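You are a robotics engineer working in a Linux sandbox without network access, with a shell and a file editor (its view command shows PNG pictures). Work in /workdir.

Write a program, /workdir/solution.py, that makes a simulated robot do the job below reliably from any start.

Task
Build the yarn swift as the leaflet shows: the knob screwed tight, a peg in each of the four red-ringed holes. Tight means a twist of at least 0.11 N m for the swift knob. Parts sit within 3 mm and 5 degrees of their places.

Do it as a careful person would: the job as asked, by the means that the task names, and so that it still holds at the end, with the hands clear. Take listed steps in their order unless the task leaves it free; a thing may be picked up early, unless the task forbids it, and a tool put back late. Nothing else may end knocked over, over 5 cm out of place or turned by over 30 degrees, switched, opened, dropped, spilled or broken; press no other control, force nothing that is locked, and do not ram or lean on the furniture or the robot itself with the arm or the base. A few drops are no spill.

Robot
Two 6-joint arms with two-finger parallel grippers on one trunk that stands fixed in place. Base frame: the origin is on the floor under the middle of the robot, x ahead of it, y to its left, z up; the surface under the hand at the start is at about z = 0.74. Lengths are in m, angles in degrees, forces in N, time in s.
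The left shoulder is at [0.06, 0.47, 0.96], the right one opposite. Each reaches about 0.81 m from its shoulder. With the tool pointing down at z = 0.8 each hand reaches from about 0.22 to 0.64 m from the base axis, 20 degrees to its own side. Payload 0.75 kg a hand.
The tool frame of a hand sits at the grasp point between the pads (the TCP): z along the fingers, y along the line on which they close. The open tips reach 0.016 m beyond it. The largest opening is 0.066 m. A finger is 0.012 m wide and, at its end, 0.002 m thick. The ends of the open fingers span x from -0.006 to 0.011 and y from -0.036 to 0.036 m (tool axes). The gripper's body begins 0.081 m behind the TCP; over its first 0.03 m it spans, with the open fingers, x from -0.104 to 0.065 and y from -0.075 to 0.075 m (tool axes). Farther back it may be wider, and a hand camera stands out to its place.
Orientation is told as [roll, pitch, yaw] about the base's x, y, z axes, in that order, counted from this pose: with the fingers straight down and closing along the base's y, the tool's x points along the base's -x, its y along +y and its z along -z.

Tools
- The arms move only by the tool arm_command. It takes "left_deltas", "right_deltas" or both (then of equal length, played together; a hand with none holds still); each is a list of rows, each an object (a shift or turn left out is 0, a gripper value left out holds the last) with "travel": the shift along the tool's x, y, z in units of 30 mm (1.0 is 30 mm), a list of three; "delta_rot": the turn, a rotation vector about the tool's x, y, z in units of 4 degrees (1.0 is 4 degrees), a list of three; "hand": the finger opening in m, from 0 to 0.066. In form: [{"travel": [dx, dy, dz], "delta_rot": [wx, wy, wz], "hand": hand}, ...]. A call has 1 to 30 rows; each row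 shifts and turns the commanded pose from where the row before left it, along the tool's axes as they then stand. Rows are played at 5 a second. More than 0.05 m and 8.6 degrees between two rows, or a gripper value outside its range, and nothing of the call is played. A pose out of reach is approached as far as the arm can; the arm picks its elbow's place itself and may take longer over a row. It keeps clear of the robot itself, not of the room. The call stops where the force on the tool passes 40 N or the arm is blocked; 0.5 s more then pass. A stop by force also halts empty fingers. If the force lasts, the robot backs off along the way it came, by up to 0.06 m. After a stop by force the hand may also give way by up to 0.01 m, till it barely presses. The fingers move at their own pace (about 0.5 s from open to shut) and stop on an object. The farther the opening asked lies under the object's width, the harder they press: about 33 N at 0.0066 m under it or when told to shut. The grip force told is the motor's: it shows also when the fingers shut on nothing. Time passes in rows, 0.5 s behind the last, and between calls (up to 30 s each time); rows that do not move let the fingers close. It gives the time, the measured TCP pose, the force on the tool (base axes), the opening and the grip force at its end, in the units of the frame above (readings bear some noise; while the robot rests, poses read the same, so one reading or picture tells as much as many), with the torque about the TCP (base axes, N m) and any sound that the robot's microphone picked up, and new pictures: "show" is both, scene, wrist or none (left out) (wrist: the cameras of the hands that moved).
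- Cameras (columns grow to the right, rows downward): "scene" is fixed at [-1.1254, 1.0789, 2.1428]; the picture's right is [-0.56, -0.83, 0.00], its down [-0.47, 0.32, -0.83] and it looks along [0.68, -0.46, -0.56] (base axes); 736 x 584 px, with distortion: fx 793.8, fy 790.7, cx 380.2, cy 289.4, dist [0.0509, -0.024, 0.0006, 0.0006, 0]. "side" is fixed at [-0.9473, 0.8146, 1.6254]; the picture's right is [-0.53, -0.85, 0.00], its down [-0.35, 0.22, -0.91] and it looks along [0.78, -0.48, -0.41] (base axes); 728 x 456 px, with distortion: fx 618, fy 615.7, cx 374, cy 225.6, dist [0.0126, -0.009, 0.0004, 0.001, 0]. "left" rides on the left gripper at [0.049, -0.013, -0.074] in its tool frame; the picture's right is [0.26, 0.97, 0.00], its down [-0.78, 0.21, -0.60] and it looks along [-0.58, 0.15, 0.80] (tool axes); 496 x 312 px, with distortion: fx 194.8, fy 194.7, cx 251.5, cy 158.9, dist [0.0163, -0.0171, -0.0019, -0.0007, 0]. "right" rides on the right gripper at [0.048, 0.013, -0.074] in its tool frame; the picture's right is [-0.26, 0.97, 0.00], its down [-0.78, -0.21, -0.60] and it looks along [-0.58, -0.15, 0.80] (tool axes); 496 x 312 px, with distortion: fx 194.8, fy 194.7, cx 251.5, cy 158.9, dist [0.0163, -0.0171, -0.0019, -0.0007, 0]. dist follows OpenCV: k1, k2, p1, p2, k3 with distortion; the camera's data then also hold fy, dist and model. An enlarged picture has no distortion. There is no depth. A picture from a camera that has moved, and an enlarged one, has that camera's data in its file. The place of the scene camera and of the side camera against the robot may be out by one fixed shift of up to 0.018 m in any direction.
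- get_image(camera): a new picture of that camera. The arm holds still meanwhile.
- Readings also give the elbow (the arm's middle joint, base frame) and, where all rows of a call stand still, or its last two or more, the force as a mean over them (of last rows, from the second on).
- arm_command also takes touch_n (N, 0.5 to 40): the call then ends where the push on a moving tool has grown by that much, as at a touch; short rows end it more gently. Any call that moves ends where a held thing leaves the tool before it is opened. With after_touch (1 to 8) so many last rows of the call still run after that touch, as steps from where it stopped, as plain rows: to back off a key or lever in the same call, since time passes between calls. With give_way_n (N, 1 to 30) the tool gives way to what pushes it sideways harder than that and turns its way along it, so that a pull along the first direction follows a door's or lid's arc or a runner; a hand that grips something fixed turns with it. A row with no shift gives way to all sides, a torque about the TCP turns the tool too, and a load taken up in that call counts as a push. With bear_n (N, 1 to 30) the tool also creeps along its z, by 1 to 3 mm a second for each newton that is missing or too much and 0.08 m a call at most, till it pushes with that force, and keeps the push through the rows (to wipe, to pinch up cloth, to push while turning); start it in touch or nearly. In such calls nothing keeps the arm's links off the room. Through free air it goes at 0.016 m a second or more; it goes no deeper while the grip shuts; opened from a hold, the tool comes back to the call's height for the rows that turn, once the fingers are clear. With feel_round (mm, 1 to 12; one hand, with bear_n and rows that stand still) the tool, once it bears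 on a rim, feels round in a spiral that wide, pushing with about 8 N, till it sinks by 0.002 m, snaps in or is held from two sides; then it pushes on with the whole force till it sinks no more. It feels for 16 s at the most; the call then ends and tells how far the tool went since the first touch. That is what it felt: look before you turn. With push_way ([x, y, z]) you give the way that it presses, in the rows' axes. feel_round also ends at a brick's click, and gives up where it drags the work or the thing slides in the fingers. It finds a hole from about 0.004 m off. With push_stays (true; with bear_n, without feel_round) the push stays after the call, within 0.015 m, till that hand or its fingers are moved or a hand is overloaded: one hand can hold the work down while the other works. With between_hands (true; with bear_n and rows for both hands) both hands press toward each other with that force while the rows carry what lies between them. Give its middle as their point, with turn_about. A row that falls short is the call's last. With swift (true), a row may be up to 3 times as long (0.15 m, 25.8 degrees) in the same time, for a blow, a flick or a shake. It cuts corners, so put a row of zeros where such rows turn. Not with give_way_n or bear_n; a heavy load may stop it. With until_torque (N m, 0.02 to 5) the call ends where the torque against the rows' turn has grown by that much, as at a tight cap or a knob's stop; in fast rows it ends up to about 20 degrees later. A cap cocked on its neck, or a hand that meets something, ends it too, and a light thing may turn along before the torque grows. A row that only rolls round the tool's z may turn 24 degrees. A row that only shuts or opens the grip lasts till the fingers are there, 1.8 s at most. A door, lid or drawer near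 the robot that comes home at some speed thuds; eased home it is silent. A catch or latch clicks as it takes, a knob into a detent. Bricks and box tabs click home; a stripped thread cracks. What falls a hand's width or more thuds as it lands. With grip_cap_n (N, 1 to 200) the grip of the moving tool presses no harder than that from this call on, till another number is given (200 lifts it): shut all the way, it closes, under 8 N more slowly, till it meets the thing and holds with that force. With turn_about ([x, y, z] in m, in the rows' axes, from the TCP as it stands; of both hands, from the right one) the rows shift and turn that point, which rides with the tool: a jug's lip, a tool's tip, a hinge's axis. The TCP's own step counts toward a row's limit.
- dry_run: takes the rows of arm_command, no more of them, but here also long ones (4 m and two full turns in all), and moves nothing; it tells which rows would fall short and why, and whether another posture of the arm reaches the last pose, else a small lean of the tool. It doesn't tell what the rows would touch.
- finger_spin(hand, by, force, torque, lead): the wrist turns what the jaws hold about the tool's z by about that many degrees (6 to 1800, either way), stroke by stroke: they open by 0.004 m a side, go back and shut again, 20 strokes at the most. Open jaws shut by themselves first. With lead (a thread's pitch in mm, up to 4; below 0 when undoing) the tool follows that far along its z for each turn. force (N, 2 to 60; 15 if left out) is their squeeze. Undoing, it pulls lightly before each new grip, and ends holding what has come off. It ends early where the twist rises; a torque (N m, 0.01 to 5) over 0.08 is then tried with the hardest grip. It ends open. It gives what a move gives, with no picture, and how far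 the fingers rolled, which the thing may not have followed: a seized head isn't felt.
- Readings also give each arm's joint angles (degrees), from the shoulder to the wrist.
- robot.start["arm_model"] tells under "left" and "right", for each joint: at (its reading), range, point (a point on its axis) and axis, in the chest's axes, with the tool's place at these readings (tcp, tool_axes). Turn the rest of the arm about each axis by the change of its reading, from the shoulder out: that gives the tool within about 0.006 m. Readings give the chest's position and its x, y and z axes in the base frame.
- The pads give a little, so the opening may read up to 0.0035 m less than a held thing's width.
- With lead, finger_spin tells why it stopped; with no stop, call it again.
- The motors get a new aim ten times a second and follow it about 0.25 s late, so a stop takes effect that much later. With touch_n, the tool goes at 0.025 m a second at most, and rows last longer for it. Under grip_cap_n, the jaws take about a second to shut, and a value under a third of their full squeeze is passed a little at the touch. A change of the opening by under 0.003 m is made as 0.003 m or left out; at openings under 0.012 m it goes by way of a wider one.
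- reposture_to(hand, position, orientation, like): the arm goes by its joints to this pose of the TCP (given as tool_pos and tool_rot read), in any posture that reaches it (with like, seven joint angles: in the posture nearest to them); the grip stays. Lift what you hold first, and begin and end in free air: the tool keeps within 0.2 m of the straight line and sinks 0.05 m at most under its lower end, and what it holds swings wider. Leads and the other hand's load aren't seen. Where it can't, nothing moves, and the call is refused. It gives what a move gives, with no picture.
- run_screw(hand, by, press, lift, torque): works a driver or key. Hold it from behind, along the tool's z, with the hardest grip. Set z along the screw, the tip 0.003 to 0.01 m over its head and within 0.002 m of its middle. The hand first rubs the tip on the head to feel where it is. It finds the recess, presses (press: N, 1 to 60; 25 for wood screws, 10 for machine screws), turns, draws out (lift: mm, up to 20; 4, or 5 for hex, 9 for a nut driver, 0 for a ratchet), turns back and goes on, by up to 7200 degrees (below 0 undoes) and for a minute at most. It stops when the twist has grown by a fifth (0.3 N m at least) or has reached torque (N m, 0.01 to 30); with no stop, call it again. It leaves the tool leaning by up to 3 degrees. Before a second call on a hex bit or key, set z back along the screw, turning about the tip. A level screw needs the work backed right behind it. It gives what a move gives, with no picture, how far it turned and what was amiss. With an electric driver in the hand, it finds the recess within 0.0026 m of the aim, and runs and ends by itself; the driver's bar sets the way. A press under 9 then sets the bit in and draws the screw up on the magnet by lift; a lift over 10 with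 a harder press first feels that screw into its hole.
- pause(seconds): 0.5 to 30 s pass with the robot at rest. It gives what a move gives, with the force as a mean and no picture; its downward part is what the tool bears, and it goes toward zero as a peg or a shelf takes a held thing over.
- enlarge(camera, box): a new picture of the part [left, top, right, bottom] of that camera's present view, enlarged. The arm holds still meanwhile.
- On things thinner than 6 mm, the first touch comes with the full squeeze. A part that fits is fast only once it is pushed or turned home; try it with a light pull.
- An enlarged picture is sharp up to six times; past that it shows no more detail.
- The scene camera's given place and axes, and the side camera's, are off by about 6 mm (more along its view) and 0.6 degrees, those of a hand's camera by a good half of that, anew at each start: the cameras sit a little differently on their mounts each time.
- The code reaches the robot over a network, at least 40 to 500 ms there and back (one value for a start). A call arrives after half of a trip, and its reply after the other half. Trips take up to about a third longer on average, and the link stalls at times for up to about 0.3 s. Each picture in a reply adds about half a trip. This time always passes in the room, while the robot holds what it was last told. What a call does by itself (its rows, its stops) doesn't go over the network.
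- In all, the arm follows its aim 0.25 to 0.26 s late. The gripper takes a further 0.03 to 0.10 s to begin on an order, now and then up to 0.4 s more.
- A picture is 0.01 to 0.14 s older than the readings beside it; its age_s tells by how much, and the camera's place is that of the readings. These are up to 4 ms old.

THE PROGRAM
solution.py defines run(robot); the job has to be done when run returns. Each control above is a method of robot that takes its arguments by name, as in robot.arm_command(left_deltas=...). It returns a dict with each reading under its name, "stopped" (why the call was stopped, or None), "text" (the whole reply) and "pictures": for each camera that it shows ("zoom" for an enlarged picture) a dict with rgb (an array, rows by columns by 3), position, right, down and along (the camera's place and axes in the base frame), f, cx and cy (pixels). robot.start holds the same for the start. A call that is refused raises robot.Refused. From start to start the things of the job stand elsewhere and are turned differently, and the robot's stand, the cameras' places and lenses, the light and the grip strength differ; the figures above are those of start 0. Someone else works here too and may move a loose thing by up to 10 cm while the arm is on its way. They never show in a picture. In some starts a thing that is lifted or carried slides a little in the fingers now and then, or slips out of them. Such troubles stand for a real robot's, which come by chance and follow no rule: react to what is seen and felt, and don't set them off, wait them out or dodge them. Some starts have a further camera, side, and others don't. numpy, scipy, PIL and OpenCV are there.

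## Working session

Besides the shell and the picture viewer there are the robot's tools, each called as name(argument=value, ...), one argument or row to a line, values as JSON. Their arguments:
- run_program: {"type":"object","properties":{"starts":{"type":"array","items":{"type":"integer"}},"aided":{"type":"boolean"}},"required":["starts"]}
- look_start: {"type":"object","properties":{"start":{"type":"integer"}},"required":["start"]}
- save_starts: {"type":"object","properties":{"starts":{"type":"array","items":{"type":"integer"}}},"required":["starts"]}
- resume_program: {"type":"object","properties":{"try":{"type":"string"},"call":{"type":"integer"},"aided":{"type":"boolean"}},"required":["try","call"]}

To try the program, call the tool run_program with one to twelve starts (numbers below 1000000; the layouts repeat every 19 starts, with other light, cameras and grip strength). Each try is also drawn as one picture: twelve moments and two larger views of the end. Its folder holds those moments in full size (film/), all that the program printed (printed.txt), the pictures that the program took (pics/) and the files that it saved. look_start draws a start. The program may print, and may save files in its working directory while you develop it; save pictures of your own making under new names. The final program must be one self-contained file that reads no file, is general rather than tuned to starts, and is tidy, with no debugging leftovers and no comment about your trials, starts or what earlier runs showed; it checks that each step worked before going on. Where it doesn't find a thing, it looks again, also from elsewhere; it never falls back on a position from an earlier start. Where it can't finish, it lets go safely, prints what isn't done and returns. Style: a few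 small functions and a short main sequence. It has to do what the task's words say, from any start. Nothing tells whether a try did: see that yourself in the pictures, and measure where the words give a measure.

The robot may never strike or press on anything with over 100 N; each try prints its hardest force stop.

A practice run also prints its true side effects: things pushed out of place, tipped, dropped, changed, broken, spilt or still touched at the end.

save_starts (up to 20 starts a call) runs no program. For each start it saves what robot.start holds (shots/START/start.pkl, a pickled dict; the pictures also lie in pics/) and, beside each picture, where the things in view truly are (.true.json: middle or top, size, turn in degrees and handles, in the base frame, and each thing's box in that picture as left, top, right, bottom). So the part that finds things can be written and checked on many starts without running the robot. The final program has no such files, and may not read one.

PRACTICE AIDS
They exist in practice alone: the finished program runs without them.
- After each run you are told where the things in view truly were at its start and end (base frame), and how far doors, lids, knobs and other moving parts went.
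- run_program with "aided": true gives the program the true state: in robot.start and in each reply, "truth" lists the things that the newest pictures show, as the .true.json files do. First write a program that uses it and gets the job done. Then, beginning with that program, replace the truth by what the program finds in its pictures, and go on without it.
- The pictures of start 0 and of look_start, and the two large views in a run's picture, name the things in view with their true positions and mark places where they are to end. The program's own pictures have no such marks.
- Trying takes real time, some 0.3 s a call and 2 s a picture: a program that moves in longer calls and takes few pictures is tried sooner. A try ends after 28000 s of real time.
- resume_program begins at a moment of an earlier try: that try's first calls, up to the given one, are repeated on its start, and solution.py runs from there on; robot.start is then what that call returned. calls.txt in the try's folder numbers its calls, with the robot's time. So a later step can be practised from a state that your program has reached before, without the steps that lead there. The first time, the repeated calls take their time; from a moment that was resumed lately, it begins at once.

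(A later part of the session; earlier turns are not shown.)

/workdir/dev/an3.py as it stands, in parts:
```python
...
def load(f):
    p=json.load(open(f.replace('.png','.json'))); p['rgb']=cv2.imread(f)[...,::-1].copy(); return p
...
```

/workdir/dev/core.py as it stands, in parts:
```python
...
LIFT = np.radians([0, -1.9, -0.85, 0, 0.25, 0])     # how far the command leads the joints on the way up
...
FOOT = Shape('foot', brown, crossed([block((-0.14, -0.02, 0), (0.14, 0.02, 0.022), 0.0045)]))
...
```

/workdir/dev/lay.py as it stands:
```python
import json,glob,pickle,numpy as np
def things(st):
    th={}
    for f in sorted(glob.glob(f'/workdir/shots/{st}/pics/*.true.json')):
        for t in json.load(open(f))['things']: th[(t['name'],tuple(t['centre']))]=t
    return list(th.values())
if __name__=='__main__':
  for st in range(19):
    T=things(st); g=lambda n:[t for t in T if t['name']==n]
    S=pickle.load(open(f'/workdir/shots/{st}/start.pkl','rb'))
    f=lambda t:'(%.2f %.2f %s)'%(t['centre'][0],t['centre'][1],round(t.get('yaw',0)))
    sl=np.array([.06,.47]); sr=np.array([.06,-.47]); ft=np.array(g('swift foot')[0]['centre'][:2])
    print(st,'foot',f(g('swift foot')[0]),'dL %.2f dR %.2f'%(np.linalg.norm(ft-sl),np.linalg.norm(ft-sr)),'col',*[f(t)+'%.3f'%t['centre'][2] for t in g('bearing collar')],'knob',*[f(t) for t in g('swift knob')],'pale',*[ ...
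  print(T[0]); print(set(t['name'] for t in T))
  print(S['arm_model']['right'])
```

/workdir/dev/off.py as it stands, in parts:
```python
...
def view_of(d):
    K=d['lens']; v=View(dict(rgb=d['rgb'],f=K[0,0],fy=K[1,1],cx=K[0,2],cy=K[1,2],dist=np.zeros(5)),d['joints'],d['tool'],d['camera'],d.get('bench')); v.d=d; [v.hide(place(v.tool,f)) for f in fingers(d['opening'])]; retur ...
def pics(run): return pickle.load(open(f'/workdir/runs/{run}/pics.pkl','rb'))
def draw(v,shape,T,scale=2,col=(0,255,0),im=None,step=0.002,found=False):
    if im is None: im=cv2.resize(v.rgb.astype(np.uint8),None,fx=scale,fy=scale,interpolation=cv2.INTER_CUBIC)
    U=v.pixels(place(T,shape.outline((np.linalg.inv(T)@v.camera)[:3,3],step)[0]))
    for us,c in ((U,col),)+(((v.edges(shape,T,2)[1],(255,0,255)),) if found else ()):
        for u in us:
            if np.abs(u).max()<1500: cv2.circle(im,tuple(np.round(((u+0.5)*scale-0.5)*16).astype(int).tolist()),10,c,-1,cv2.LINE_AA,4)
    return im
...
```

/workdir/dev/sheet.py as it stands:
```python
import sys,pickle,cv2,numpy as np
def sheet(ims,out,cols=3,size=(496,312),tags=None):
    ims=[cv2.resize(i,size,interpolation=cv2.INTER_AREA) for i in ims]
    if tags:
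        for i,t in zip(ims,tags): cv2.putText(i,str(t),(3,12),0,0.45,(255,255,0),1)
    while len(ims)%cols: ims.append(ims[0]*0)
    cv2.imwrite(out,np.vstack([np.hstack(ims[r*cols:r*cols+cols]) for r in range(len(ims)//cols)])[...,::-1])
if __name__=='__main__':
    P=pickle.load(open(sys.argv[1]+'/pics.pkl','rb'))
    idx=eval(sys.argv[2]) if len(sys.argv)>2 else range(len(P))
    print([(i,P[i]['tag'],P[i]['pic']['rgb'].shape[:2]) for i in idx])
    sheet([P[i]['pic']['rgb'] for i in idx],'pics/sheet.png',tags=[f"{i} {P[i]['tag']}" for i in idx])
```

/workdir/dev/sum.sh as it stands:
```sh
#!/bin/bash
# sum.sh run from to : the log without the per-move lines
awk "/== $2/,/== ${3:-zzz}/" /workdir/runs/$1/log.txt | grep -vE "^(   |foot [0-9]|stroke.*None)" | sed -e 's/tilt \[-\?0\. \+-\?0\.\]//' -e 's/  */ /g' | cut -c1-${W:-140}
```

```bash
cd /workdir; for r in 025_start65 025_start75 025_start61; do echo == $r; awk '/== peg 1/,/== peg 3/' runs/$r/log.txt | grep -A14 "^racked" | grep -v "^--" | sed -e 's/  */ /g' | cut -c1-200 | awk '/racked/{n=0} {n++; print}' | head -34; done
```

```text
== 025_start65
racked 0.45 0.38 [0.04 2.39]
 r 1 850.4 at [ 346.6 -485. 882.8] yaw 56.9 tilt [ -7.8 -12.3] lag [ 1.2 -1.7 -0. ] [ 0.1 -0.5 0.6 0.5 -0.5 -0.5] F [0.7, -0.8, 2.4] open 0.032 
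 r 1 851.6 at [ 344.8 -483.5 870.6] yaw 57.4 tilt [ -7.8 -12.6] lag [ 0.1 -1.3 -0.2] [ 0.2 -0.4 0.5 0.3 -0.7 0.2] F [0.3, -0.1, 2.5] open 0.032 
 r 1 852.9 at [ 346.1 -484. 859. ] yaw 56.9 tilt [ -8. -12.3] lag [ 0.9 -1.8 0.2] [ 0.2 -0.4 0.6 0.6 -0.6 -0.4] F [0.8, -0.4, 2.0] open 0.032 
 r 1 854.1 at [ 345.6 -484.2 849.8] yaw 56.8 tilt [ -8. -12.3] lag [ 0.9 -2.4 0.3] [ 0.3 -0.3 0.6 0.7 -0.6 -0.6] F [0.8, 0.1, 3.2] open 0.032 
 r 1 855.4 at [ 345.6 -482.9 842.8] yaw 57.4 tilt [ -8. -12.7] lag [ 1. -1.6 0.3] [ 0.3 -0.4 0.6 0.3 -0.8 0.2] F [0.0, 0.2, 2.5] open 0.032 
 r 1 856.6 at [ 345.2 -483. 837.8] yaw 57.3 tilt [ -8.1 -12.7] lag [ 0.8 -1.3 0.6] [ 0.3 -0.3 0.6 0.2 -0.8 0.4] F [0.6, -0.3, 2.2] open 0.032 
 r 1 857.8 at [ 345.1 -483.2 832.9] yaw 56.9 tilt [ -8.2 -12.6] lag [ 0.6 -1.1 -0.3] [ 0.3 -0.3 0.4 -0. -0.5 0.3] F [0.1, -0.9, 3.5] open 0.032 
 r 1 859.0 at [ 345.5 -483.5 830. ] yaw 57.0 tilt [ -8.2 -12.5] lag [ 0.8 -1.1 -0.4] [ 0.3 -0.4 0.4 -0.1 -0.4 0.4] F [0.9, -0.1, 2.9] open 0.032 
 r 1 860.3 at [ 345. -483.7 828.2] yaw 57.1 tilt [ -8.1 -12.5] lag [ 0.4 -1.3 -0.2] [ 0.3 -0.3 0.4 0. -0.5 0.4] F [-1.4, -0.2, 1.2] open 0.032 
 r 1 861.5 at [ 344.3 -483.6 825.5] yaw 57.0 tilt [ -7.8 -12.4] lag [-0.5 -1.4 -0.9] [ 0.3 -0.4 0.4 0.3 -0.6 0.1] F [-0.8, -0.6, 2.7] open 0.032 
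 r 1 862.7 at [ 344.3 -483.2 825.1] yaw 57.1 tilt [ -7.7 -12.5] lag [-1.7 -1.1 -1.3] [ 0.4 -0.4 0.2 0.3 -0.7 0.1] F [-2.1, 0.5, 0.7] open 0.032 
 r 1 864.0 at [ 345.3 -483.2 825.2] yaw 57.1 tilt [ -8. -12.5] lag [-1.8 -0.8 -1.2] [ 0.3 -0.3 0.1 0.1 -0.6 0.3] F [-0.9, -0.5, 3.3] open 0.032 
 r 1 865.2 at [ 345.9 -483.2 823.7] yaw 57.1 tilt [ -8. -12.5] lag [-1.3 -0.7 -0.7] [ 0.3 -0.3 0.2 0.3 -0.7 0.1] F [-1.7, 0.1, 1.9] open 0.032 
 r 1 866.4 at [ 346.8 -483.3 822.4] yaw 57.1 tilt [ -8.1 -12.5] lag [-0. -0.6 0. ] [ 0.2 -0.3 0.4 0.3 -0.8 0.1] F [-0.3, 0.0, 2.6] open 0.032 
racked 0.47 0.36 [0.36 1.85]
 r 1 1009.7 at [ 412.8 -478.3 881.5] yaw 58.6 tilt [ -7.5 -12.7] lag [ 0.2 -0.8 -1.3] [ 0.1 -0.5 0.4 0.3 -0.5 -0.1] F [0.2, -0.1, 2.9] open 0.0314 
 r 1 1010.9 at [ 411.8 -478.6 870.2] yaw 58.6 tilt [ -7.5 -12.6] lag [ 0.1 -1.6 -0.6] [ 0.2 -0.4 0.6 0.5 -0.8 -0.2] F [0.4, -0.8, 3.5] open 0.0314 
 r 1 1012.1 at [ 411.1 -478.2 857.5] yaw 58.5 tilt [ -7.5 -12.6] lag [-0.5 -1.9 -1.3] [ 0.2 -0.5 0.5 0.6 -0.7 -0.4] F [0.9, -0.9, 2.8] open 0.0314 
 r 1 1013.3 at [ 411.7 -477. 848.2] yaw 58.5 tilt [ -7.9 -12.7] lag [-0.2 -1.2 -1.6] [ 0.2 -0.4 0.2 0.2 -0.3 0. ] F [0.2, -0.1, 2.2] open 0.0314 
 r 1 1014.6 at [ 411.4 -477.1 842.6] yaw 58.3 tilt [ -8. -12.7] lag [-0.3 -0.8 -0.6] [ 0.2 -0.2 0.1 0.1 -0.3 -0.1] F [0.8, -0.8, 2.4] open 0.0314 
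 r 1 1015.8 at [ 410.3 -476.9 835.8] yaw 58.8 tilt [ -7.3 -12.8] lag [-1.4 -0.3 -2.2] [ 0.1 -0.5 0.3 0.3 -0.7 -0.1] F [-1.5, 1.4, 2.3] open 0.0314 
 r 1 1017.1 at [ 412.2 -477.4 833.6] yaw 58.8 tilt [ -7.7 -12.6] lag [-0.4 -0.3 -0.9] [ 0. -0.3 0.4 0.4 -0.6 -0.1] F [0.3, 0.9, 2.2] open 0.0314 
 r 1 1018.3 at [ 412.5 -477.7 831.3] yaw 58.6 tilt [ -7.8 -12.7] lag [ 0.4 -0.5 -0.3] [ 0.1 -0.3 0.5 0.4 -0.7 -0.1] F [0.4, -0.3, 3.1] open 0.0314 
 r 1 1019.5 at [ 412. -477.7 828.8] yaw 58.6 tilt [ -7.9 -12.6] lag [ 0.6 -0.5 -0.4] [ 0. -0.3 0.5 0.4 -0.6 -0.1] F [0.5, -0.8, 2.6] open 0.0314 
 r 1 1020.8 at [ 411.3 -477.8 826.7] yaw 58.6 tilt [ -7.9 -12.6] lag [ 0.4 -0.8 -0.5] [ 0.1 -0.3 0.4 0.4 -0.5 -0.1] F [1.4, -0.6, 2.1] open 0.0314 
 r 1 1022.0 at [ 411. -477.6 824.3] yaw 58.7 tilt [ -7.8 -12.6] lag [ 0. -0.8 -0.9] [ 0.1 -0.3 0.3 0.4 -0.3 0.1] F [0.4, -0.2, 3.3] open 0.0314 
 r 1 1023.2 at [ 410.8 -477.5 821.9] yaw 58.6 tilt [ -7.7 -12.5] lag [-0.5 -0.8 -1.3] [ 0. -0.3 0.2 0.5 -0.3 -0.1] F [-0.2, -0.5, 2.1] open 0.0314 
 r 1 1024.5 at [ 411.2 -477.9 820.4] yaw 58.7 tilt [ -7.8 -12.6] lag [-0.5 -1.1 -0.8] [ 0.1 -0.2 0.2 0.5 -0.4 0.1] F [0.2, -0.2, 2.1] open 0.0314 
 r 1 1025.7 at [ 411.3 -478.1 818.5] yaw 58.7 tilt [ -7.7 -12.5] lag [-0.4 -1.4 -0.7] [ 0.1 -0.2 0.3 0.7 -0.4 -0.1] F [0.0, 0.0, 2.8] open 0.0314 
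== 025_start75
racked 0.45 0.4 [-2.13 -0.22]
 r 1 930.6 at [ 271.2 -370.3 884.8] yaw 60.5 tilt [ -7.3 -12.6] lag [-0.6 -1.2 1.5] [-0.1 0.3 0.2 0.8 -0.6 -0.8] F [-0.2, -0.2, 2.8] open 0.0317 
 r 1 931.9 at [ 271.2 -370. 872.5] yaw 60.3 tilt [ -7.4 -12.5] lag [-0.5 -1. 1.3] [-0.3 0.3 0.2 1.2 -0.5 -1.6] F [0.4, -0.1, 2.4] open 0.0317 
 r 1 933.2 at [ 271.4 -369.2 860.2] yaw 61.0 tilt [ -7.1 -13.2] lag [-0.2 -0.1 0.9] [-0. 0.1 0.2 0.3 -0.5 -0.2] F [1.0, 0.6, 1.8] open 0.0317 
 r 1 934.5 at [ 270.7 -370.1 851.5] yaw 60.9 tilt [ -7.2 -13.2] lag [-0.8 -0.2 1.7] [ 0.1 0.4 0.2 0.3 -0.8 -0. ] F [0.3, 0.0, 3.6] open 0.0317 
 r 1 935.9 at [ 271.7 -370.1 844. ] yaw 60.9 tilt [ -7.2 -13.2] lag [-0.1 -0.1 1.6] [ 0.2 0.2 0.3 0.1 -0.8 0.4] F [1.3, 0.2, 3.0] open 0.0317 
 r 1 937.2 at [ 270.9 -370.9 837.9] yaw 60.2 tilt [ -7.4 -12.7] lag [-0.5 -0.7 0.8] [-0.1 0.2 0.1 0.9 -0.5 -1.1] F [0.6, -0.2, 3.3] open 0.0317 
 r 1 938.4 at [ 271. -370.2 833.8] yaw 60.9 tilt [ -7.5 -13. ] lag [-0.6 -0.5 0.7] [ 0. 0.3 -0.1 0.3 -0.2 0. ] F [1.4, 0.4, 4.0] open 0.0317 
 r 1 939.7 at [ 271.1 -370.3 830.8] yaw 60.3 tilt [ -7.3 -12.8] lag [-0.5 -0.6 0.5] [-0.1 0.2 0. 0.7 -0.3 -0.8] F [0.2, -0.3, 3.0] open 0.0317 
 r 1 941.0 at [ 271.6 -370.2 828.7] yaw 60.3 tilt [ -7.3 -12.8] lag [-0.1 -0.6 0.6] [-0.1 0.2 0.1 0.8 -0.2 -1.2] F [1.3, 0.1, 3.1] open 0.0317 
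 r 1 942.4 at [ 270.5 -370.2 826.5] yaw 60.9 tilt [ -6.8 -12.8] lag [-0.9 -0.5 0.4] [-0.1 0. 0.3 1.2 -0.7 -1.2] F [-0.4, 0.2, 2.8] open 0.0317 
 r 1 943.7 at [ 271.1 -370. 823.9] yaw 60.8 tilt [ -6.9 -12.7] lag [-0.8 -0.4 -0.2] [-0.2 -0.2 0.3 1.4 -0.7 -1.4] F [-0.1, -0.8, 3.9] open 0.0317 
 r 1 945.0 at [ 272.5 -369.3 822.3] yaw 60.6 tilt [ -7.5 -13.4] lag [0.4 0.5 0.2] [ 0.1 -0.1 0.2 -0.2 -0.4 0.3] F [1.0, 0.7, 2.6] open 0.0317 
 r 1 946.3 at [ 271.2 -371. 821.3] yaw 60.5 tilt [ -7.4 -12.9] lag [ 0.3 -0.2 -0.8] [-0. -0.3 0.2 0.3 -0. -0.2] F [2.3, -0.1, 0.5] open 0.0317 
 r 1 947.6 at [ 271.9 -371.3 821.1] yaw 60.5 tilt [ -7.7 -12.9] lag [ 1. -0.5 1.1] [ 0.1 0.2 0.2 0.7 -0.3 -0.7] F [-0.3, 0.1, 3.1] open 0.0317 
racked 0.45 0.39 [-1.29 0.76]
 r 1 1092.8 at [ 334. -360.7 881.5] yaw 61.8 tilt [ -6.7 -13. ] lag [-0.5 -0.7 -1.8] [ 0. -0.4 0.1 0.2 -0.2 0.1] F [2.5, -0.1, 2.7] open 0.0317 
 r 1 1094.0 at [ 333.6 -361. 869.9] yaw 61.4 tilt [ -6.9 -13. ] lag [-0.9 -0.8 -1.3] [ 0. -0.2 0. 0.3 -0.2 -0.5] F [0.8, -0.7, 2.8] open 0.0317 
 r 1 1095.3 at [ 333.9 -361.2 858.7] yaw 61.5 tilt [ -6.9 -13.1] lag [-0.8 -1. -0.7] [ 0.1 -0.1 0.1 0.3 -0.4 -0.5] F [0.5, -0.4, 3.1] open 0.0317 
 r 1 1096.6 at [ 334.8 -360.1 848.9] yaw 61.9 tilt [ -6.9 -13.3] lag [ 0.1 -0. -1.3] [ 0.1 -0.4 0.2 -0.1 -0.2 0.2] F [0.1, -0.1, 2.8] open 0.0317 
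 r 1 1097.9 at [ 334.3 -360.5 843.4] yaw 62.1 tilt [ -6.9 -13.3] lag [ 0.2 0.3 -0.2] [ 0.1 -0.3 0.3 -0.2 -0.6 0.6] F [0.7, 0.1, 3.0] open 0.0317 
 r 1 1099.3 at [ 333.4 -361.2 837.1] yaw 61.4 tilt [ -7. -12.8] lag [-0.3 -0. -1.2] [-0.2 -0.3 0.2 0.6 -0.2 -0.9] F [1.1, -0.6, 3.3] open 0.0317 
 r 1 1100.6 at [ 334.4 -361.2 833.4] yaw 61.5 tilt [ -7.1 -12.7] lag [ 0.4 -0.3 -1.2] [-0.2 -0.4 0.3 1. -0.2 -1.3] F [1.2, -0.1, 3.0] open 0.0317 
 r 1 1102.0 at [ 333.9 -360.2 830.6] yaw 62.0 tilt [ -7. -13.] lag [ 0.3 0.5 -1.2] [-0.3 -0.4 0.3 0.7 -0.2 -0.7] F [0.8, 0.9, 3.4] open 0.0317 
 r 1 1103.2 at [ 332.9 -360.8 828.6] yaw 61.9 tilt [ -7.2 -13.2] lag [-0.6 0.4 -1.1] [-0.2 -0.2 0. 0.3 -0. -0.2] F [1.2, 0.1, 1.8] open 0.0317 
 r 1 1104.5 at [ 333.3 -360.7 825.8] yaw 61.8 tilt [ -7.1 -13.2] lag [-0.8 0.6 -1.9] [-0.2 -0.4 -0. -0.1 0.2 0.1] F [0.1, 0.4, 2.2] open 0.0317 
 r 1 1105.8 at [ 334. -360.5 824.2] yaw 61.8 tilt [ -7.2 -13.3] lag [-0.4 1. -1.5] [-0.2 -0.3 -0.1 -0.3 0.3 0.4] F [1.4, 1.2, 3.1] open 0.0317 
 r 1 1107.1 at [ 333. -361. 822.4] yaw 62.0 tilt [ -6.8 -13.2] lag [-1.2 0.9 -1.4] [-0.2 -0.3 0. -0.1 -0.1 0.4] F [-0.3, 0.0, 2.9] open 0.0317 
 r 1 1108.4 at [ 333.9 -361.8 819.7] yaw 61.5 tilt [ -7. -13.1] lag [-0.9 0.2 -2. ] [-0.1 -0.4 -0. -0.1 0.1 0.2] F [0.7, -1.1, 2.5] open 0.0317 
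 r 1 1109.7 at [ 334.5 -361.9 818.1] yaw 61.6 tilt [ -7.1 -12.9] lag [-0.3 0. -1.6] [-0.1 -0.3 0.1 0.3 0.1 -0.2] F [0.6, -0.6, 1.7] open 0.0317 
== 025_start61
racked 0.46 0.38 [-0.94 0.86]
 r 1 961.9 at [ 418.7 -326. 882.6] yaw 51.9 tilt [ -8.9 -11.6] lag [-2. 1.2 -0.6] [-0.3 -0. 0. 0.1 -0.4 -0. ] F [1.5, -0.3, 3.4] open 0.032 
 r 1 963.4 at [ 419.4 -326. 870.7] yaw 51.9 tilt [ -8.9 -11.6] lag [-2. 1.9 -0.5] [-0.3 -0.1 0.2 0.1 -0.6 0. ] F [1.1, 1.1, 2.3] open 0.032 
 r 1 964.9 at [ 420.5 -327.2 858.4] yaw 51.6 tilt [ -9.1 -11.4] lag [-1.2 1.4 -0.8] [-0.4 -0.2 0.3 0.6 -0.5 -0.6] F [0.6, 1.1, 3.5] open 0.032 
 r 1 966.4 at [ 419.8 -326.9 849. ] yaw 51.6 tilt [ -9.1 -11.4] lag [-1.4 1.5 -1.1] [-0.5 -0.3 0.3 0.8 -0.5 -0.8] F [1.4, 1.5, 2.5] open 0.032 
 r 1 967.8 at [ 419.5 -326.6 843.6] yaw 51.8 tilt [ -9.3 -11.7] lag [-1.6 1.7 0.2] [-0.4 -0. 0.2 0.5 -0.5 -0.4] F [0.8, 1.3, 2.4] open 0.032 
 r 1 969.3 at [ 420.6 -327.3 836.8] yaw 51.7 tilt [ -9.3 -11.8] lag [-0.7 1.4 -1.3] [-0.3 -0.3 0.2 0.2 -0.2 0. ] F [1.1, 1.0, 2.9] open 0.032 
 r 1 970.8 at [ 419.1 -327.9 832.3] yaw 51.7 tilt [ -9.2 -11.7] lag [-1.4 0.6 -2.1] [-0.2 -0.3 -0. 0.1 -0.1 0.3] F [0.6, 0.2, 2.7] open 0.032 
 r 1 972.2 at [ 419.8 -327.3 829.7] yaw 51.5 tilt [ -9.3 -11.7] lag [-1.1 0.6 -2.2] [-0.2 -0.3 -0. 0.1 0. 0.1] F [-0.1, 0.7, 2.4] open 0.032 
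 r 1 973.7 at [ 419.3 -327.6 828.4] yaw 51.5 tilt [ -9.4 -11.7] lag [-1.5 0.1 -1.5] [-0.1 -0.1 -0.2 -0. 0.1 0.3] F [0.9, 0.5, 3.2] open 0.032 
 r 1 975.2 at [ 417.7 -328.2 824.5] yaw 51.4 tilt [ -8.8 -11.5] lag [-3.4 -0.9 -3.3] [-0.1 -0.3 -0.3 0.2 -0.3 -0.1] F [-2.7, -1.6, 1.0] open 0.032 
 r 1 976.7 at [ 417.9 -327.9 822.5] yaw 51.4 tilt [ -8.6 -11.4] lag [-5. -1.6 -5.4] [-0. -0.5 -0.5 0.2 -0.2 -0.2] F [-1.6, -1.6, 1.2] open 0.032 
 r 1 978.1 at [ 419. -327.6 822.2] yaw 51.4 tilt [ -8.8 -11.5] lag [-5.7 -2.1 -5.6] [ 0. -0.4 -0.6 0.2 -0.3 -0.4] F [-4.5, -1.6, 1.2] open 0.032 
 r 1 979.6 at [ 420.2 -325.9 822.4] yaw 51.6 tilt [ -9.1 -11.6] lag [-5.4 -1. -5.4] [-0.2 -0.4 -0.6 0.3 -0.1 -0.4] F [-3.5, -0.8, 1.7] open 0.032 
 r 1 981.1 at [ 420.4 -325.9 822.5] yaw 51.9 tilt [ -9.1 -11.6] lag [-4.8 0.1 -5.3] [-0.3 -0.5 -0.3 0.4 -0.2 -0.5] F [-1.6, 0.3, 2.3] open 0.032 
racked 0.49 0.41 [-0.94 0.68]
 r 1 1218.1 at [ 480.9 -326.9 880.6] yaw 53.8 tilt [ -8.3 -12. ] lag [-2.6 -0.8 -2.6] [ 0.1 -0.1 -0.3 -0.2 -0.3 0.3] F [1.7, 0.5, 3.1] open 0.0315 
 r 1 1219.6 at [ 482.5 -327.4 867.9] yaw 53.6 tilt [ -9. -11.8] lag [-1.4 -1.3 -3.3] [ 0.1 -0.1 -0.5 0.1 0.4 0. ] F [-0.9, -0.2, 1.3] open 0.0315 
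 r 1 1221.1 at [ 482. -327.3 857.6] yaw 53.5 tilt [ -8.9 -11.7] lag [-0.8 -1.6 -2.2] [ 0. -0.1 -0.2 0.5 0.2 -0.5] F [1.1, 0.7, 2.7] open 0.0315 
 r 1 1222.6 at [ 480.2 -325.9 848.4] yaw 54.2 tilt [ -8.4 -12.1] lag [-2.1 -0.7 -2.5] [ 0.1 -0.2 -0.2 -0.1 -0.2 0.4] F [0.7, 0.4, 2.6] open 0.0315 
 r 1 1224.1 at [ 480.9 -326.3 842.2] yaw 54.0 tilt [ -8.6 -12.3] lag [-2.1 -0.3 -2.1] [ 0.1 -0.1 -0.2 -0.4 -0.2 0.6] F [1.6, 1.2, 2.0] open 0.0315 
 r 1 1225.5 at [ 481. -326.9 837.8] yaw 53.7 tilt [ -8.7 -12. ] lag [-2.3 -0.4 -1.6] [ 0.1 -0. -0.3 -0.3 -0.2 0.3] F [1.5, 1.2, 1.5] open 0.0315 
 r 1 1227.0 at [ 481.4 -327.2 833.3] yaw 53.6 tilt [ -8.6 -11.9] lag [-2. -0.8 -2.1] [ 0.1 -0.2 -0.1 -0.2 -0.4 0.2] F [1.1, 0.4, 2.3] open 0.0315 
 r 1 1228.5 at [ 482.1 -327.4 831.1] yaw 53.6 tilt [ -8.8 -11.9] lag [-1.3 -1.2 -1.6] [ 0.2 -0.2 -0. -0.1 -0.3 0.1] F [0.9, 0.7, 1.6] open 0.0315 
 r 1 1230.0 at [ 480.7 -327.6 827.5] yaw 53.5 tilt [ -8.7 -11.9] lag [-2.1 -1.8 -2.9] [ 0.2 -0.2 -0.2 -0.1 -0.2 -0. ] F [1.0, 0.1, 1.9] open 0.0315 
 r 1 1231.4 at [ 480.3 -328. 825.6] yaw 53.5 tilt [ -8.6 -11.8] lag [-2.8 -2.8 -2.9] [ 0.3 -0.2 -0.3 0. -0.4 -0.2] F [0.5, -0.1, 2.8] open 0.0315 
 r 1 1232.9 at [ 481. -327.3 825.6] yaw 53.9 tilt [ -8.8 -11.9] lag [-3. -3.1 -2.8] [ 0.3 -0. -0.5 -0. -0.1 0.2] F [0.0, -0.9, 1.8] open 0.0315 
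 r 1 1234.4 at [ 481.8 -327. 825. ] yaw 53.9 tilt [ -9. -12.] lag [-2.3 -3.1 -1.4] [ 0.4 0.1 -0.5 -0.1 -0.1 0.3] F [1.4, -0.5, 2.3] open 0.0315 
 r 1 1235.8 at [ 482. -327. 822.7] yaw 53.9 tilt [ -9.1 -12.1] lag [-1.6 -3.2 -1.7] [ 0.4 0.1 -0.5 -0.3 0.2 0.7] F [1.0, 0.5, 2.7] open 0.0315 
 r 1 1237.3 at [ 480.7 -327.3 821.9] yaw 53.9 tilt [ -8.8 -11.9] lag [-1.9 -3.6 -2.6] [ 0.4 -0.1 -0.5 -0.2 0.1 0.6] F [-1.5, -0.8, 1.7] open 0.0315 
```

```bash
cd /workdir; ls runs/025_start65; ls runs/025_start65/film; cat dev/off.py; cat dev/ov.py
```

```text
calls.txt
film
film.png
log.txt
pics
pics.pkl
printed.txt
rec.pkl
solution.py
00_0s.png
01_49s.png
02_102s.png
03_153s.png
04_216s.png
05_340s.png
06_478s.png
07_736s.png
08_865s.png
09_1011s.png
10_1245s.png
11_1400s.png
"""offline helpers"""
import sys,pickle,json,glob,os; sys.path.insert(0,'/workdir/dev')
exec(open('/workdir/dev/core.py').read())
from sheet import sheet
from lay import things
np.set_printoptions(precision=2,suppress=True,linewidth=220)
def mm(T): return np.round(T[:3,3]*1000,1)
def desc(T): return f'{mm(T)} yaw {heading(T) / DEG:.1f} tilt {np.degrees(T[:2, 2] * np.sign(T[2, 2])).round(1)}'
def view_of(d):
    K=d['lens']; v=View(dict(rgb=d['rgb'],f=K[0,0],fy=K[1,1],cx=K[0,2],cy=K[1,2],dist=np.zeros(5)),d['joints'],d['tool'],d['camera'],d.get('bench')); v.d=d; [v.hide(place(v.tool,f)) for f in fingers(d['opening'])]; return v
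def pics(run): return pickle.load(open(f'/workdir/runs/{run}/pics.pkl','rb'))
def draw(v,shape,T,scale=2,col=(0,255,0),im=None,step=0.002,found=False):
    if im is None: im=cv2.resize(v.rgb.astype(np.uint8),None,fx=scale,fy=scale,interpolation=cv2.INTER_CUBIC)
    U=v.pixels(place(T,shape.outline((np.linalg.inv(T)@v.camera)[:3,3],step)[0]))
    for us,c in ((U,col),)+(((v.edges(shape,T,2)[1],(255,0,255)),) if found else ()):
        for u in us:
            if np.abs(u).max()<1500: cv2.circle(im,tuple(np.round(((u+0.5)*scale-0.5)*16).astype(int).tolist()),10,c,-1,cv2.LINE_AA,4)
    return im
def masked(v):
    im=v.rgb.copy(); cs,_=cv2.findContours(v.free,cv2.RETR_LIST,cv2.CHAIN_APPROX_NONE); cv2.drawContours(im,cs,-1,(255,0,0),1); return im
def tpose(t): return upright((*t['centre'][:2],t['foot_top_z'][0]),t.get('yaw',0)*DEG)
def crop(im,u,w,h,scale=2):
    x,y=((np.array(u)+0.5)*scale).astype(int); im=cv2.copyMakeBorder(im,h,h,w,w,0); return im[y+h//2:y+h//2+h,x+w//2:x+w//2+w].copy()
SH={s.name:s for s in (FOOT,COLLAR,PALE,DARK,KNOB,PEG,RING,SWIFT,TRAY)}
def overlay(d,scale=4,size=(480,400),at=None):
    v=view_of(d); im=cv2.resize((255*(v.rgb/255.)**0.75).astype(np.uint8),None,fx=scale,fy=scale,interpolation=cv2.INTER_CUBIC); c=at
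    for k in ('held','lying'):
        if k in d:
            n,T,_=d[k]; im=draw(v,SH[n],T,scale,im=im,step=0.003); c=v.pixels(place(T,[0,0,0.01]))[0] if c is None else c
    if 'goal' in d:
        for u in v.pixels(place(d['goal'],ring(0.0045,0,count=16))): cv2.circle(im,tuple(((u+.5)*scale-.5).round().astype(int).tolist()),1,(255,0,0),-1)
    return crop(im,(250,120) if c is None else c,*size,scale)
exec(open('/workdir/dev/off.py').read())
if len(sys.argv)<3:
    P=pics(sys.argv[1]); print(' '.join(f"{i}:{p['tag']}{'H' if 'held' in p else ''}{'L' if 'lying' in p else ''}{'G' if 'goal' in p else ''}" for i,p in enumerate(P) if p['tag']!='foot'))
else:
    ims=[];tags=[]; sc=float(os.environ.get('S',4))
    for run,idx in zip(sys.argv[1::2],sys.argv[2::2]):
        P=pics(run)
        for i in eval(idx): ims.append(overlay(P[i],sc,(440,360))); tags.append(f"{run[4:]} {i} {P[i]['tag']}")
    sheet(ims,'/workdir/pics/sheet.png',size=(440,360),tags=tags)
```

```bash
cd /workdir; cat > dev/an11.py <<'E'
exec(open('/workdir/dev/off.py').read())
rows=[]
for run in sorted(glob.glob('/workdir/runs/02[35]_*')):
    R=pickle.load(open(run+'/rec.pkl','rb'))
    for i in range(1,len(R)-1):
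        a,b,c=R[i-1],R[i],R[i+1]
        if a['side']==b['side']==c['side'] and np.abs(b['aim']-a['q']-LIFT).max()<0.002 and b['tag'].startswith('peg'):
            sh=np.array([0.06,-0.47,0.96]); w=a['T'][:3,3]-0.2*a['T'][:3,2]-sh; r=np.linalg.norm(w[:2]); u=w[:2]/r; t=np.array([-u[1],u[0]])
            d1=(b['T']-a['T'])[:3,3]*1000; d2=(c['T']-a['T'])[:3,3]*1000
            if a['T'][1,3]<-0.25:
                rows.append((r,d1[:2]@u,d1[:2]@t,d1[2],d2[:2]@u,d2[:2]@t,d2[2],*np.degrees(c['aim']-c['q']),*np.degrees(b['aim']-b['q'])[[1,2,4]],int(run.split('start')[1])))
A=np.array(sorted(rows)); print(len(A))
print('r  pre(r,t,z)  after(r,t,z) lagJ1..6  prelag J2 J3 J5')
for k in range(0,len(A),8):
    print(A[k:k+8,:-1].mean(0).round(2), A[k:k+8,[4,5]].std(0).round(1))
for s in sorted(set(A[:,-1])):
    B=A[A[:,-1]==s]; print(int(s),B[:,[0,1,2,3,4,5,6,8,9,11]].mean(0).round(2))
E
python3 dev/an11.py
```

```text
92
r  pre(r,t,z)  after(r,t,z) lagJ1..6  prelag J2 J3 J5
[ 0.21  2.54  0.05  4.21  4.58 -0.82 39.81  0.36 -0.82 -0.69 -0.31  0.05  0.69 -1.05 -0.65 -0.15] [1.2 0.6]
[ 0.27  1.91  0.09  3.65  4.25  0.14 39.11  0.16 -1.25 -0.58 -0.33 -0.01  0.63 -1.29 -0.66 -0.06] [1.3 1. ]
[ 0.3   1.71  0.22  3.33  3.04  0.44 38.38 -0.03 -1.27 -0.86 -0.14  0.33  0.27 -1.44 -0.64 -0.05] [1.2 0.8]
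[ 0.33  1.67  0.16  2.95  3.61  0.15 38.01  0.1  -1.53 -0.62 -0.32  0.11  0.61 -1.59 -0.55 -0.15] [1.1 0.6]
[ 0.35  0.96  0.14  2.48  1.86  0.38 37.46  0.05 -1.41 -1.   -0.36  0.31  0.54 -1.61 -0.67 -0.07] [1.3 0.7]
[ 0.37  1.1  -0.23  2.6   2.37  0.04 37.62  0.04 -1.51 -0.8  -0.09  0.16  0.22 -1.6  -0.71  0.03] [1.  0.8]
[ 0.4   0.76 -0.12  1.57  2.15  0.12 36.51  0.02 -1.74 -0.71 -0.04  0.06  0.27 -1.78 -0.67  0.03] [0.9 0.6]
[ 0.42  0.98 -0.    2.21  2.09  0.23 36.28  0.02 -1.8  -0.7  -0.09  0.06  0.38 -1.77 -0.53 -0.17] [0.7 0.5]
[ 0.45  0.57  0.3   1.12  1.49  0.14 34.96  0.04 -1.94 -0.73 -0.12  0.04  0.33 -1.87 -0.64  0.01] [1.1 0.6]
[ 0.48  0.65 -0.06  1.01  1.69  0.44 34.19 -0.   -2.04 -0.74 -0.12  0.19  0.29 -1.85 -0.72  0.15] [0.8 0.2]
[ 0.53  1.03 -0.14  2.14  1.18 -0.43 31.89  0.04 -2.26 -0.76  0.02  0.25  0.17 -1.82 -0.56  0.05] [1.9 0.7]
[ 0.57  0.22 -0.19  0.43 -0.26  0.02 30.96 -0.02 -2.24 -0.97  0.04  0.24  0.2  -1.84 -0.88  0.31] [0.6 0.3]
40 [ 0.45  0.38  0.04  0.75  1.25  0.24 34.16 -1.87 -0.97  0.32]
42 [ 0.44  0.86  0.07  1.71  1.17 -0.45 34.5  -1.9  -0.82  0.05]
49 [ 0.32  1.98  0.33  4.06  2.76  0.67 38.9  -1.2  -0.85  0.12]
50 [ 0.33  1.3   0.51  2.99  1.23 -0.05 37.2  -1.18 -1.25  0.44]
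55 [ 0.35  1.23 -0.71  3.25  2.09 -0.48 37.98 -1.3  -0.96  0.15]
57 [ 0.4   0.55  0.08  2.65  1.75 -0.25 36.86 -1.45 -1.    0.32]
58 [ 0.41  1.13  0.03  2.19  3.53 -0.02 36.45 -1.87 -0.47  0.12]
59 [ 0.45  0.94 -0.2   1.78  1.75 -0.03 34.24 -2.09 -0.55  0.04]
60 [ 0.39  1.38  0.24  1.98  2.26  0.16 35.92 -1.67 -0.9   0.38]
61 [ 0.44  0.31 -0.21  0.92  0.5  -0.23 34.05 -1.82 -1.12  0.26]
62 [ 0.43  0.96 -0.    2.06  2.14  0.23 34.66 -1.97 -0.67  0.17]
63 [ 0.45  0.88 -0.16  1.71  1.7   0.54 34.44 -1.98 -0.72  0.17]
64 [ 0.32  1.52  0.15  2.78  3.37 -0.44 37.77 -1.42 -0.7   0.15]
65 [ 0.37  2.34  0.04  2.51  4.65 -0.01 37.19 -1.75 -0.39  0.14]
66 [ 0.42  2.05  0.11  3.98  3.26  0.06 36.4  -2.   -0.13 -0.24]
67 [ 0.28  1.58 -0.01  2.93  3.63 -0.17 38.39 -1.28 -0.68  0.07]
68 [ 0.32  1.99  0.02  2.99  4.35 -0.23 37.87 -1.55 -0.54  0.15]
70 [ 0.3   1.88  0.19  4.24  3.08  0.83 39.36 -1.09 -0.64 -0.22]
71 [ 0.45  0.49 -0.37  0.93  1.66 -0.07 35.25 -1.79 -0.88  0.18]
72 [ 0.38  0.84  0.06  1.83  2.35  0.44 36.73 -1.65 -0.73  0.09]
73 [ 0.4   0.64  0.06  1.25  1.14  0.33 35.6  -1.61 -1.05  0.36]
74 [ 0.35  1.13  0.29  1.95  3.31  0.63 37.1  -1.64 -0.7   0.17]
75 [ 0.29  1.61  0.07  3.53  3.43  0.01 38.37 -1.27 -0.62 -0.05]
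```

```bash
cd /workdir; for r in runs/025_*; do echo -n "$r: "; for k in 1 2 3 4; do awk "/== peg $k/,/== peg $((k+1))/" $r/log.txt | grep "^by" | awk '{printf "%s ",$2}'; echo -n "| "; done; echo; done; cat runs/025_start75/printed.txt | tail -5; ls runs/025_start75/pics | tail -3; head -5 runs/025_start75/calls.txt
```

```text
runs/025_start59: -27.7 0.1 | -89.0 0.8 | -89.8 -0.1 | -90.4 -1.3 | 
runs/025_start61: -22.1 0.2 | -88.2 -0.1 | -88.8 -0.6 | -88.7 -1.0 | 
runs/025_start62: 0.8 | -119.6 -25.2 0.8 | -90.7 -0.0 | -90.2 -3.5 0.5 | 
runs/025_start64: -27.9 -0.1 | -90.7 -0.5 | -90.1 -0.7 | -90.3 -1.7 | 
runs/025_start65: -25.2 -0.9 | -90.0 -1.4 | -90.2 -1.4 | -90.4 -1.2 | 
runs/025_start66: -25.2 0.8 | -90.0 -1.7 | -91.6 -0.9 | -91.9 -1.4 | 
runs/025_start67: -25.9 0.1 | -87.3 1.2 | -88.9 1.1 | -90.3 0.9 | 
runs/025_start70: 44.6 -0.2 | -90.2 0.4 | -89.5 -0.6 | -90.9 -0.4 | 
runs/025_start71: -20.4 0.0 | -90.0 -0.8 | -90.2 -1.9 | -91.4 -1.1 | 
runs/025_start73: -15.6 1.0 | -89.2 2.3 | -88.1 2.4 | -87.5 2.3 | 
runs/025_start74: -10.1 0.1 | -89.8 0.6 | -88.7 1.2 | -88.6 0.2 | 
runs/025_start75: 20.8 0.8 | -90.0 1.5 | -88.9 2.8 | -86.0 2.4 | 
868_right.png
872_right.json
872_right.png
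1 1.8 s reposture_to
2 4.1 s reposture_to
3 5.0 s reposture_to
4 10.8 s arm_command
5 10.9 s get_image
```

```bash
cd /workdir; W=150 dev/sum.sh 025_start62 "peg 1" "peg 3" | grep -v "^held\|^ring"; python3 dev/ov.py 025_start62
```

```text
== peg 1 499.3 768.9 1010
lying swift 0.74 0.67 [406.7 -26.6 781.6] yaw 51.2 tilt [-0. 0.1]
foot at 0.07 0.56 [407. -26.8 740. ] yaw 111.1 [ 0.3 -0.2 0. ]
lying swift 0.72 0.61 [424.8 -25.9 781.5] yaw -38.5 tilt [-0.1 0.1]
foot at 0.09 0.29 [424.7 -26.1 740. ] yaw -37.7 [-0.1 -0.2 0. ]
by 0.8
tray 0.72 0.92 [ 503.2 -346.8 740.1] yaw 7.4 
grip [ 418.4 -393. 810.1] yaw 62.1 tilt [ -6.9 -13.1] 6.0
racked 0.48 0.44 [-0.25 2.77]
SEAT peg 0 left -1.9 off [-2.81 0.31] F 2.5 [ 327.7 -147.9 797.4] yaw 51.5 
== peg 2 499.3 908.9 1218
lying swift 0.77 0.74 [422.1 -30.2 781.4] yaw -38.7 tilt [-0.1 0.1]
foot at 0.08 0.58 [422.7 -30. 740. ] yaw -68.3 [0.6 0.2 0. ]
by -119.6
lying swift 0.69 0.49 [423.5 -29.2 781.3] yaw -43.5 tilt [-0. 0.1]
foot at 0.07 0.57 [423.1 -29.4 740. ] yaw 21.3 [-0.4 -0.2 0. ]
by -25.2
lying swift 0.63 0.59 [424.3 -28.4 781.2] yaw -69.3 tilt [0.1 0.1]
foot at 0.49 0.49 [422.9 -29.1 740. ] yaw 21.5 [-1.4 -0.7 0. ]
by 0.8
tray 0.75 0.92 [ 504.8 -346.4 740.1] yaw 7.5 
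grip [ 479.6 -385. 810.1] yaw 61.5 tilt [ -7.1 -13. ] 6.0
racked 0.48 0.39 [-0.04 2.93]
SEAT peg 0 left -0.7 off [-2.22 -0.25] F 1.0 [280.1 -83.1 797.1] yaw 20.7 
== peg 3 499.3 1107.2 1499
10:collar 11:collar 12:collar 13:collar 14:collar 15:collar 16:collar 17:collar 18:collar 19:collarL 20:collarL 21:collarL 22:collarL 23:collarL 24:collarH 25:collarHLG 26:collarH 27:pale armL 28:pale armL 29:pale armL 30:pale armL 31:pale armH 32:pale armHLG 33:pale armH 34:dark armL 35:dark armL 36:dark armL 37:dark armL 38:dark armH 39:dark armHLG 40:dark armH 41:jointL 42:knobL 43:knobL 44:knobL 45:knobL 46:knobL 47:knobH 48:knobHLG 49:knobH 50:peg 1L 51:peg 1L 52:peg 1L 53:peg 1L 54:peg 1H 55:peg 1HLG 56:peg 1HL 57:peg 1L 58:peg 2L 59:peg 2L 60:peg 2L 61:peg 2L 62:peg 2L 63:peg 2H 64:peg 2HLG 65:peg 2HL 66:peg 2L 67:peg 3L 68:peg 3L 69:peg 3L 70:peg 3L 71:peg 3H 72:peg 3HLG 73:peg 3HL 74:peg 3L 75:peg 4L 76:peg 4L 77:peg 4L 78:peg 4L 79:peg 4L 80:peg 4H 81:peg 4HLG 82:peg 4HL 83:peg 4L
```

```bash
cd /workdir; cat > dev/t13.py <<'E'
exec(open('/workdir/dev/off.py').read())
P=pics('025_start62')
ims=[]
for i in (50,51,58):
    v=view_of(P[i]); n,T,_=P[i]['lying']; ims.append(draw(v,FOOT,T,1.5,step=0.006))
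sheet(ims,'/workdir/pics/sheet.png',size=(744,468),tags=['50','51','58'])
E
python3 dev/t13.py; cat dev/sheet.py
```

```text
import sys,pickle,cv2,numpy as np
def sheet(ims,out,cols=3,size=(496,312),tags=None):
    ims=[cv2.resize(i,size,interpolation=cv2.INTER_AREA) for i in ims]
    if tags:
        for i,t in zip(ims,tags): cv2.putText(i,str(t),(3,12),0,0.45,(255,255,0),1)
    while len(ims)%cols: ims.append(ims[0]*0)
    cv2.imwrite(out,np.vstack([np.hstack(ims[r*cols:r*cols+cols]) for r in range(len(ims)//cols)])[...,::-1])
if __name__=='__main__':
    P=pickle.load(open(sys.argv[1]+'/pics.pkl','rb'))
    idx=eval(sys.argv[2]) if len(sys.argv)>2 else range(len(P))
    print([(i,P[i]['tag'],P[i]['pic']['rgb'].shape[:2]) for i in idx])
    sheet([P[i]['pic']['rgb'] for i in idx],'pics/sheet.png',tags=[f"{i} {P[i]['tag']}" for i in idx])
```

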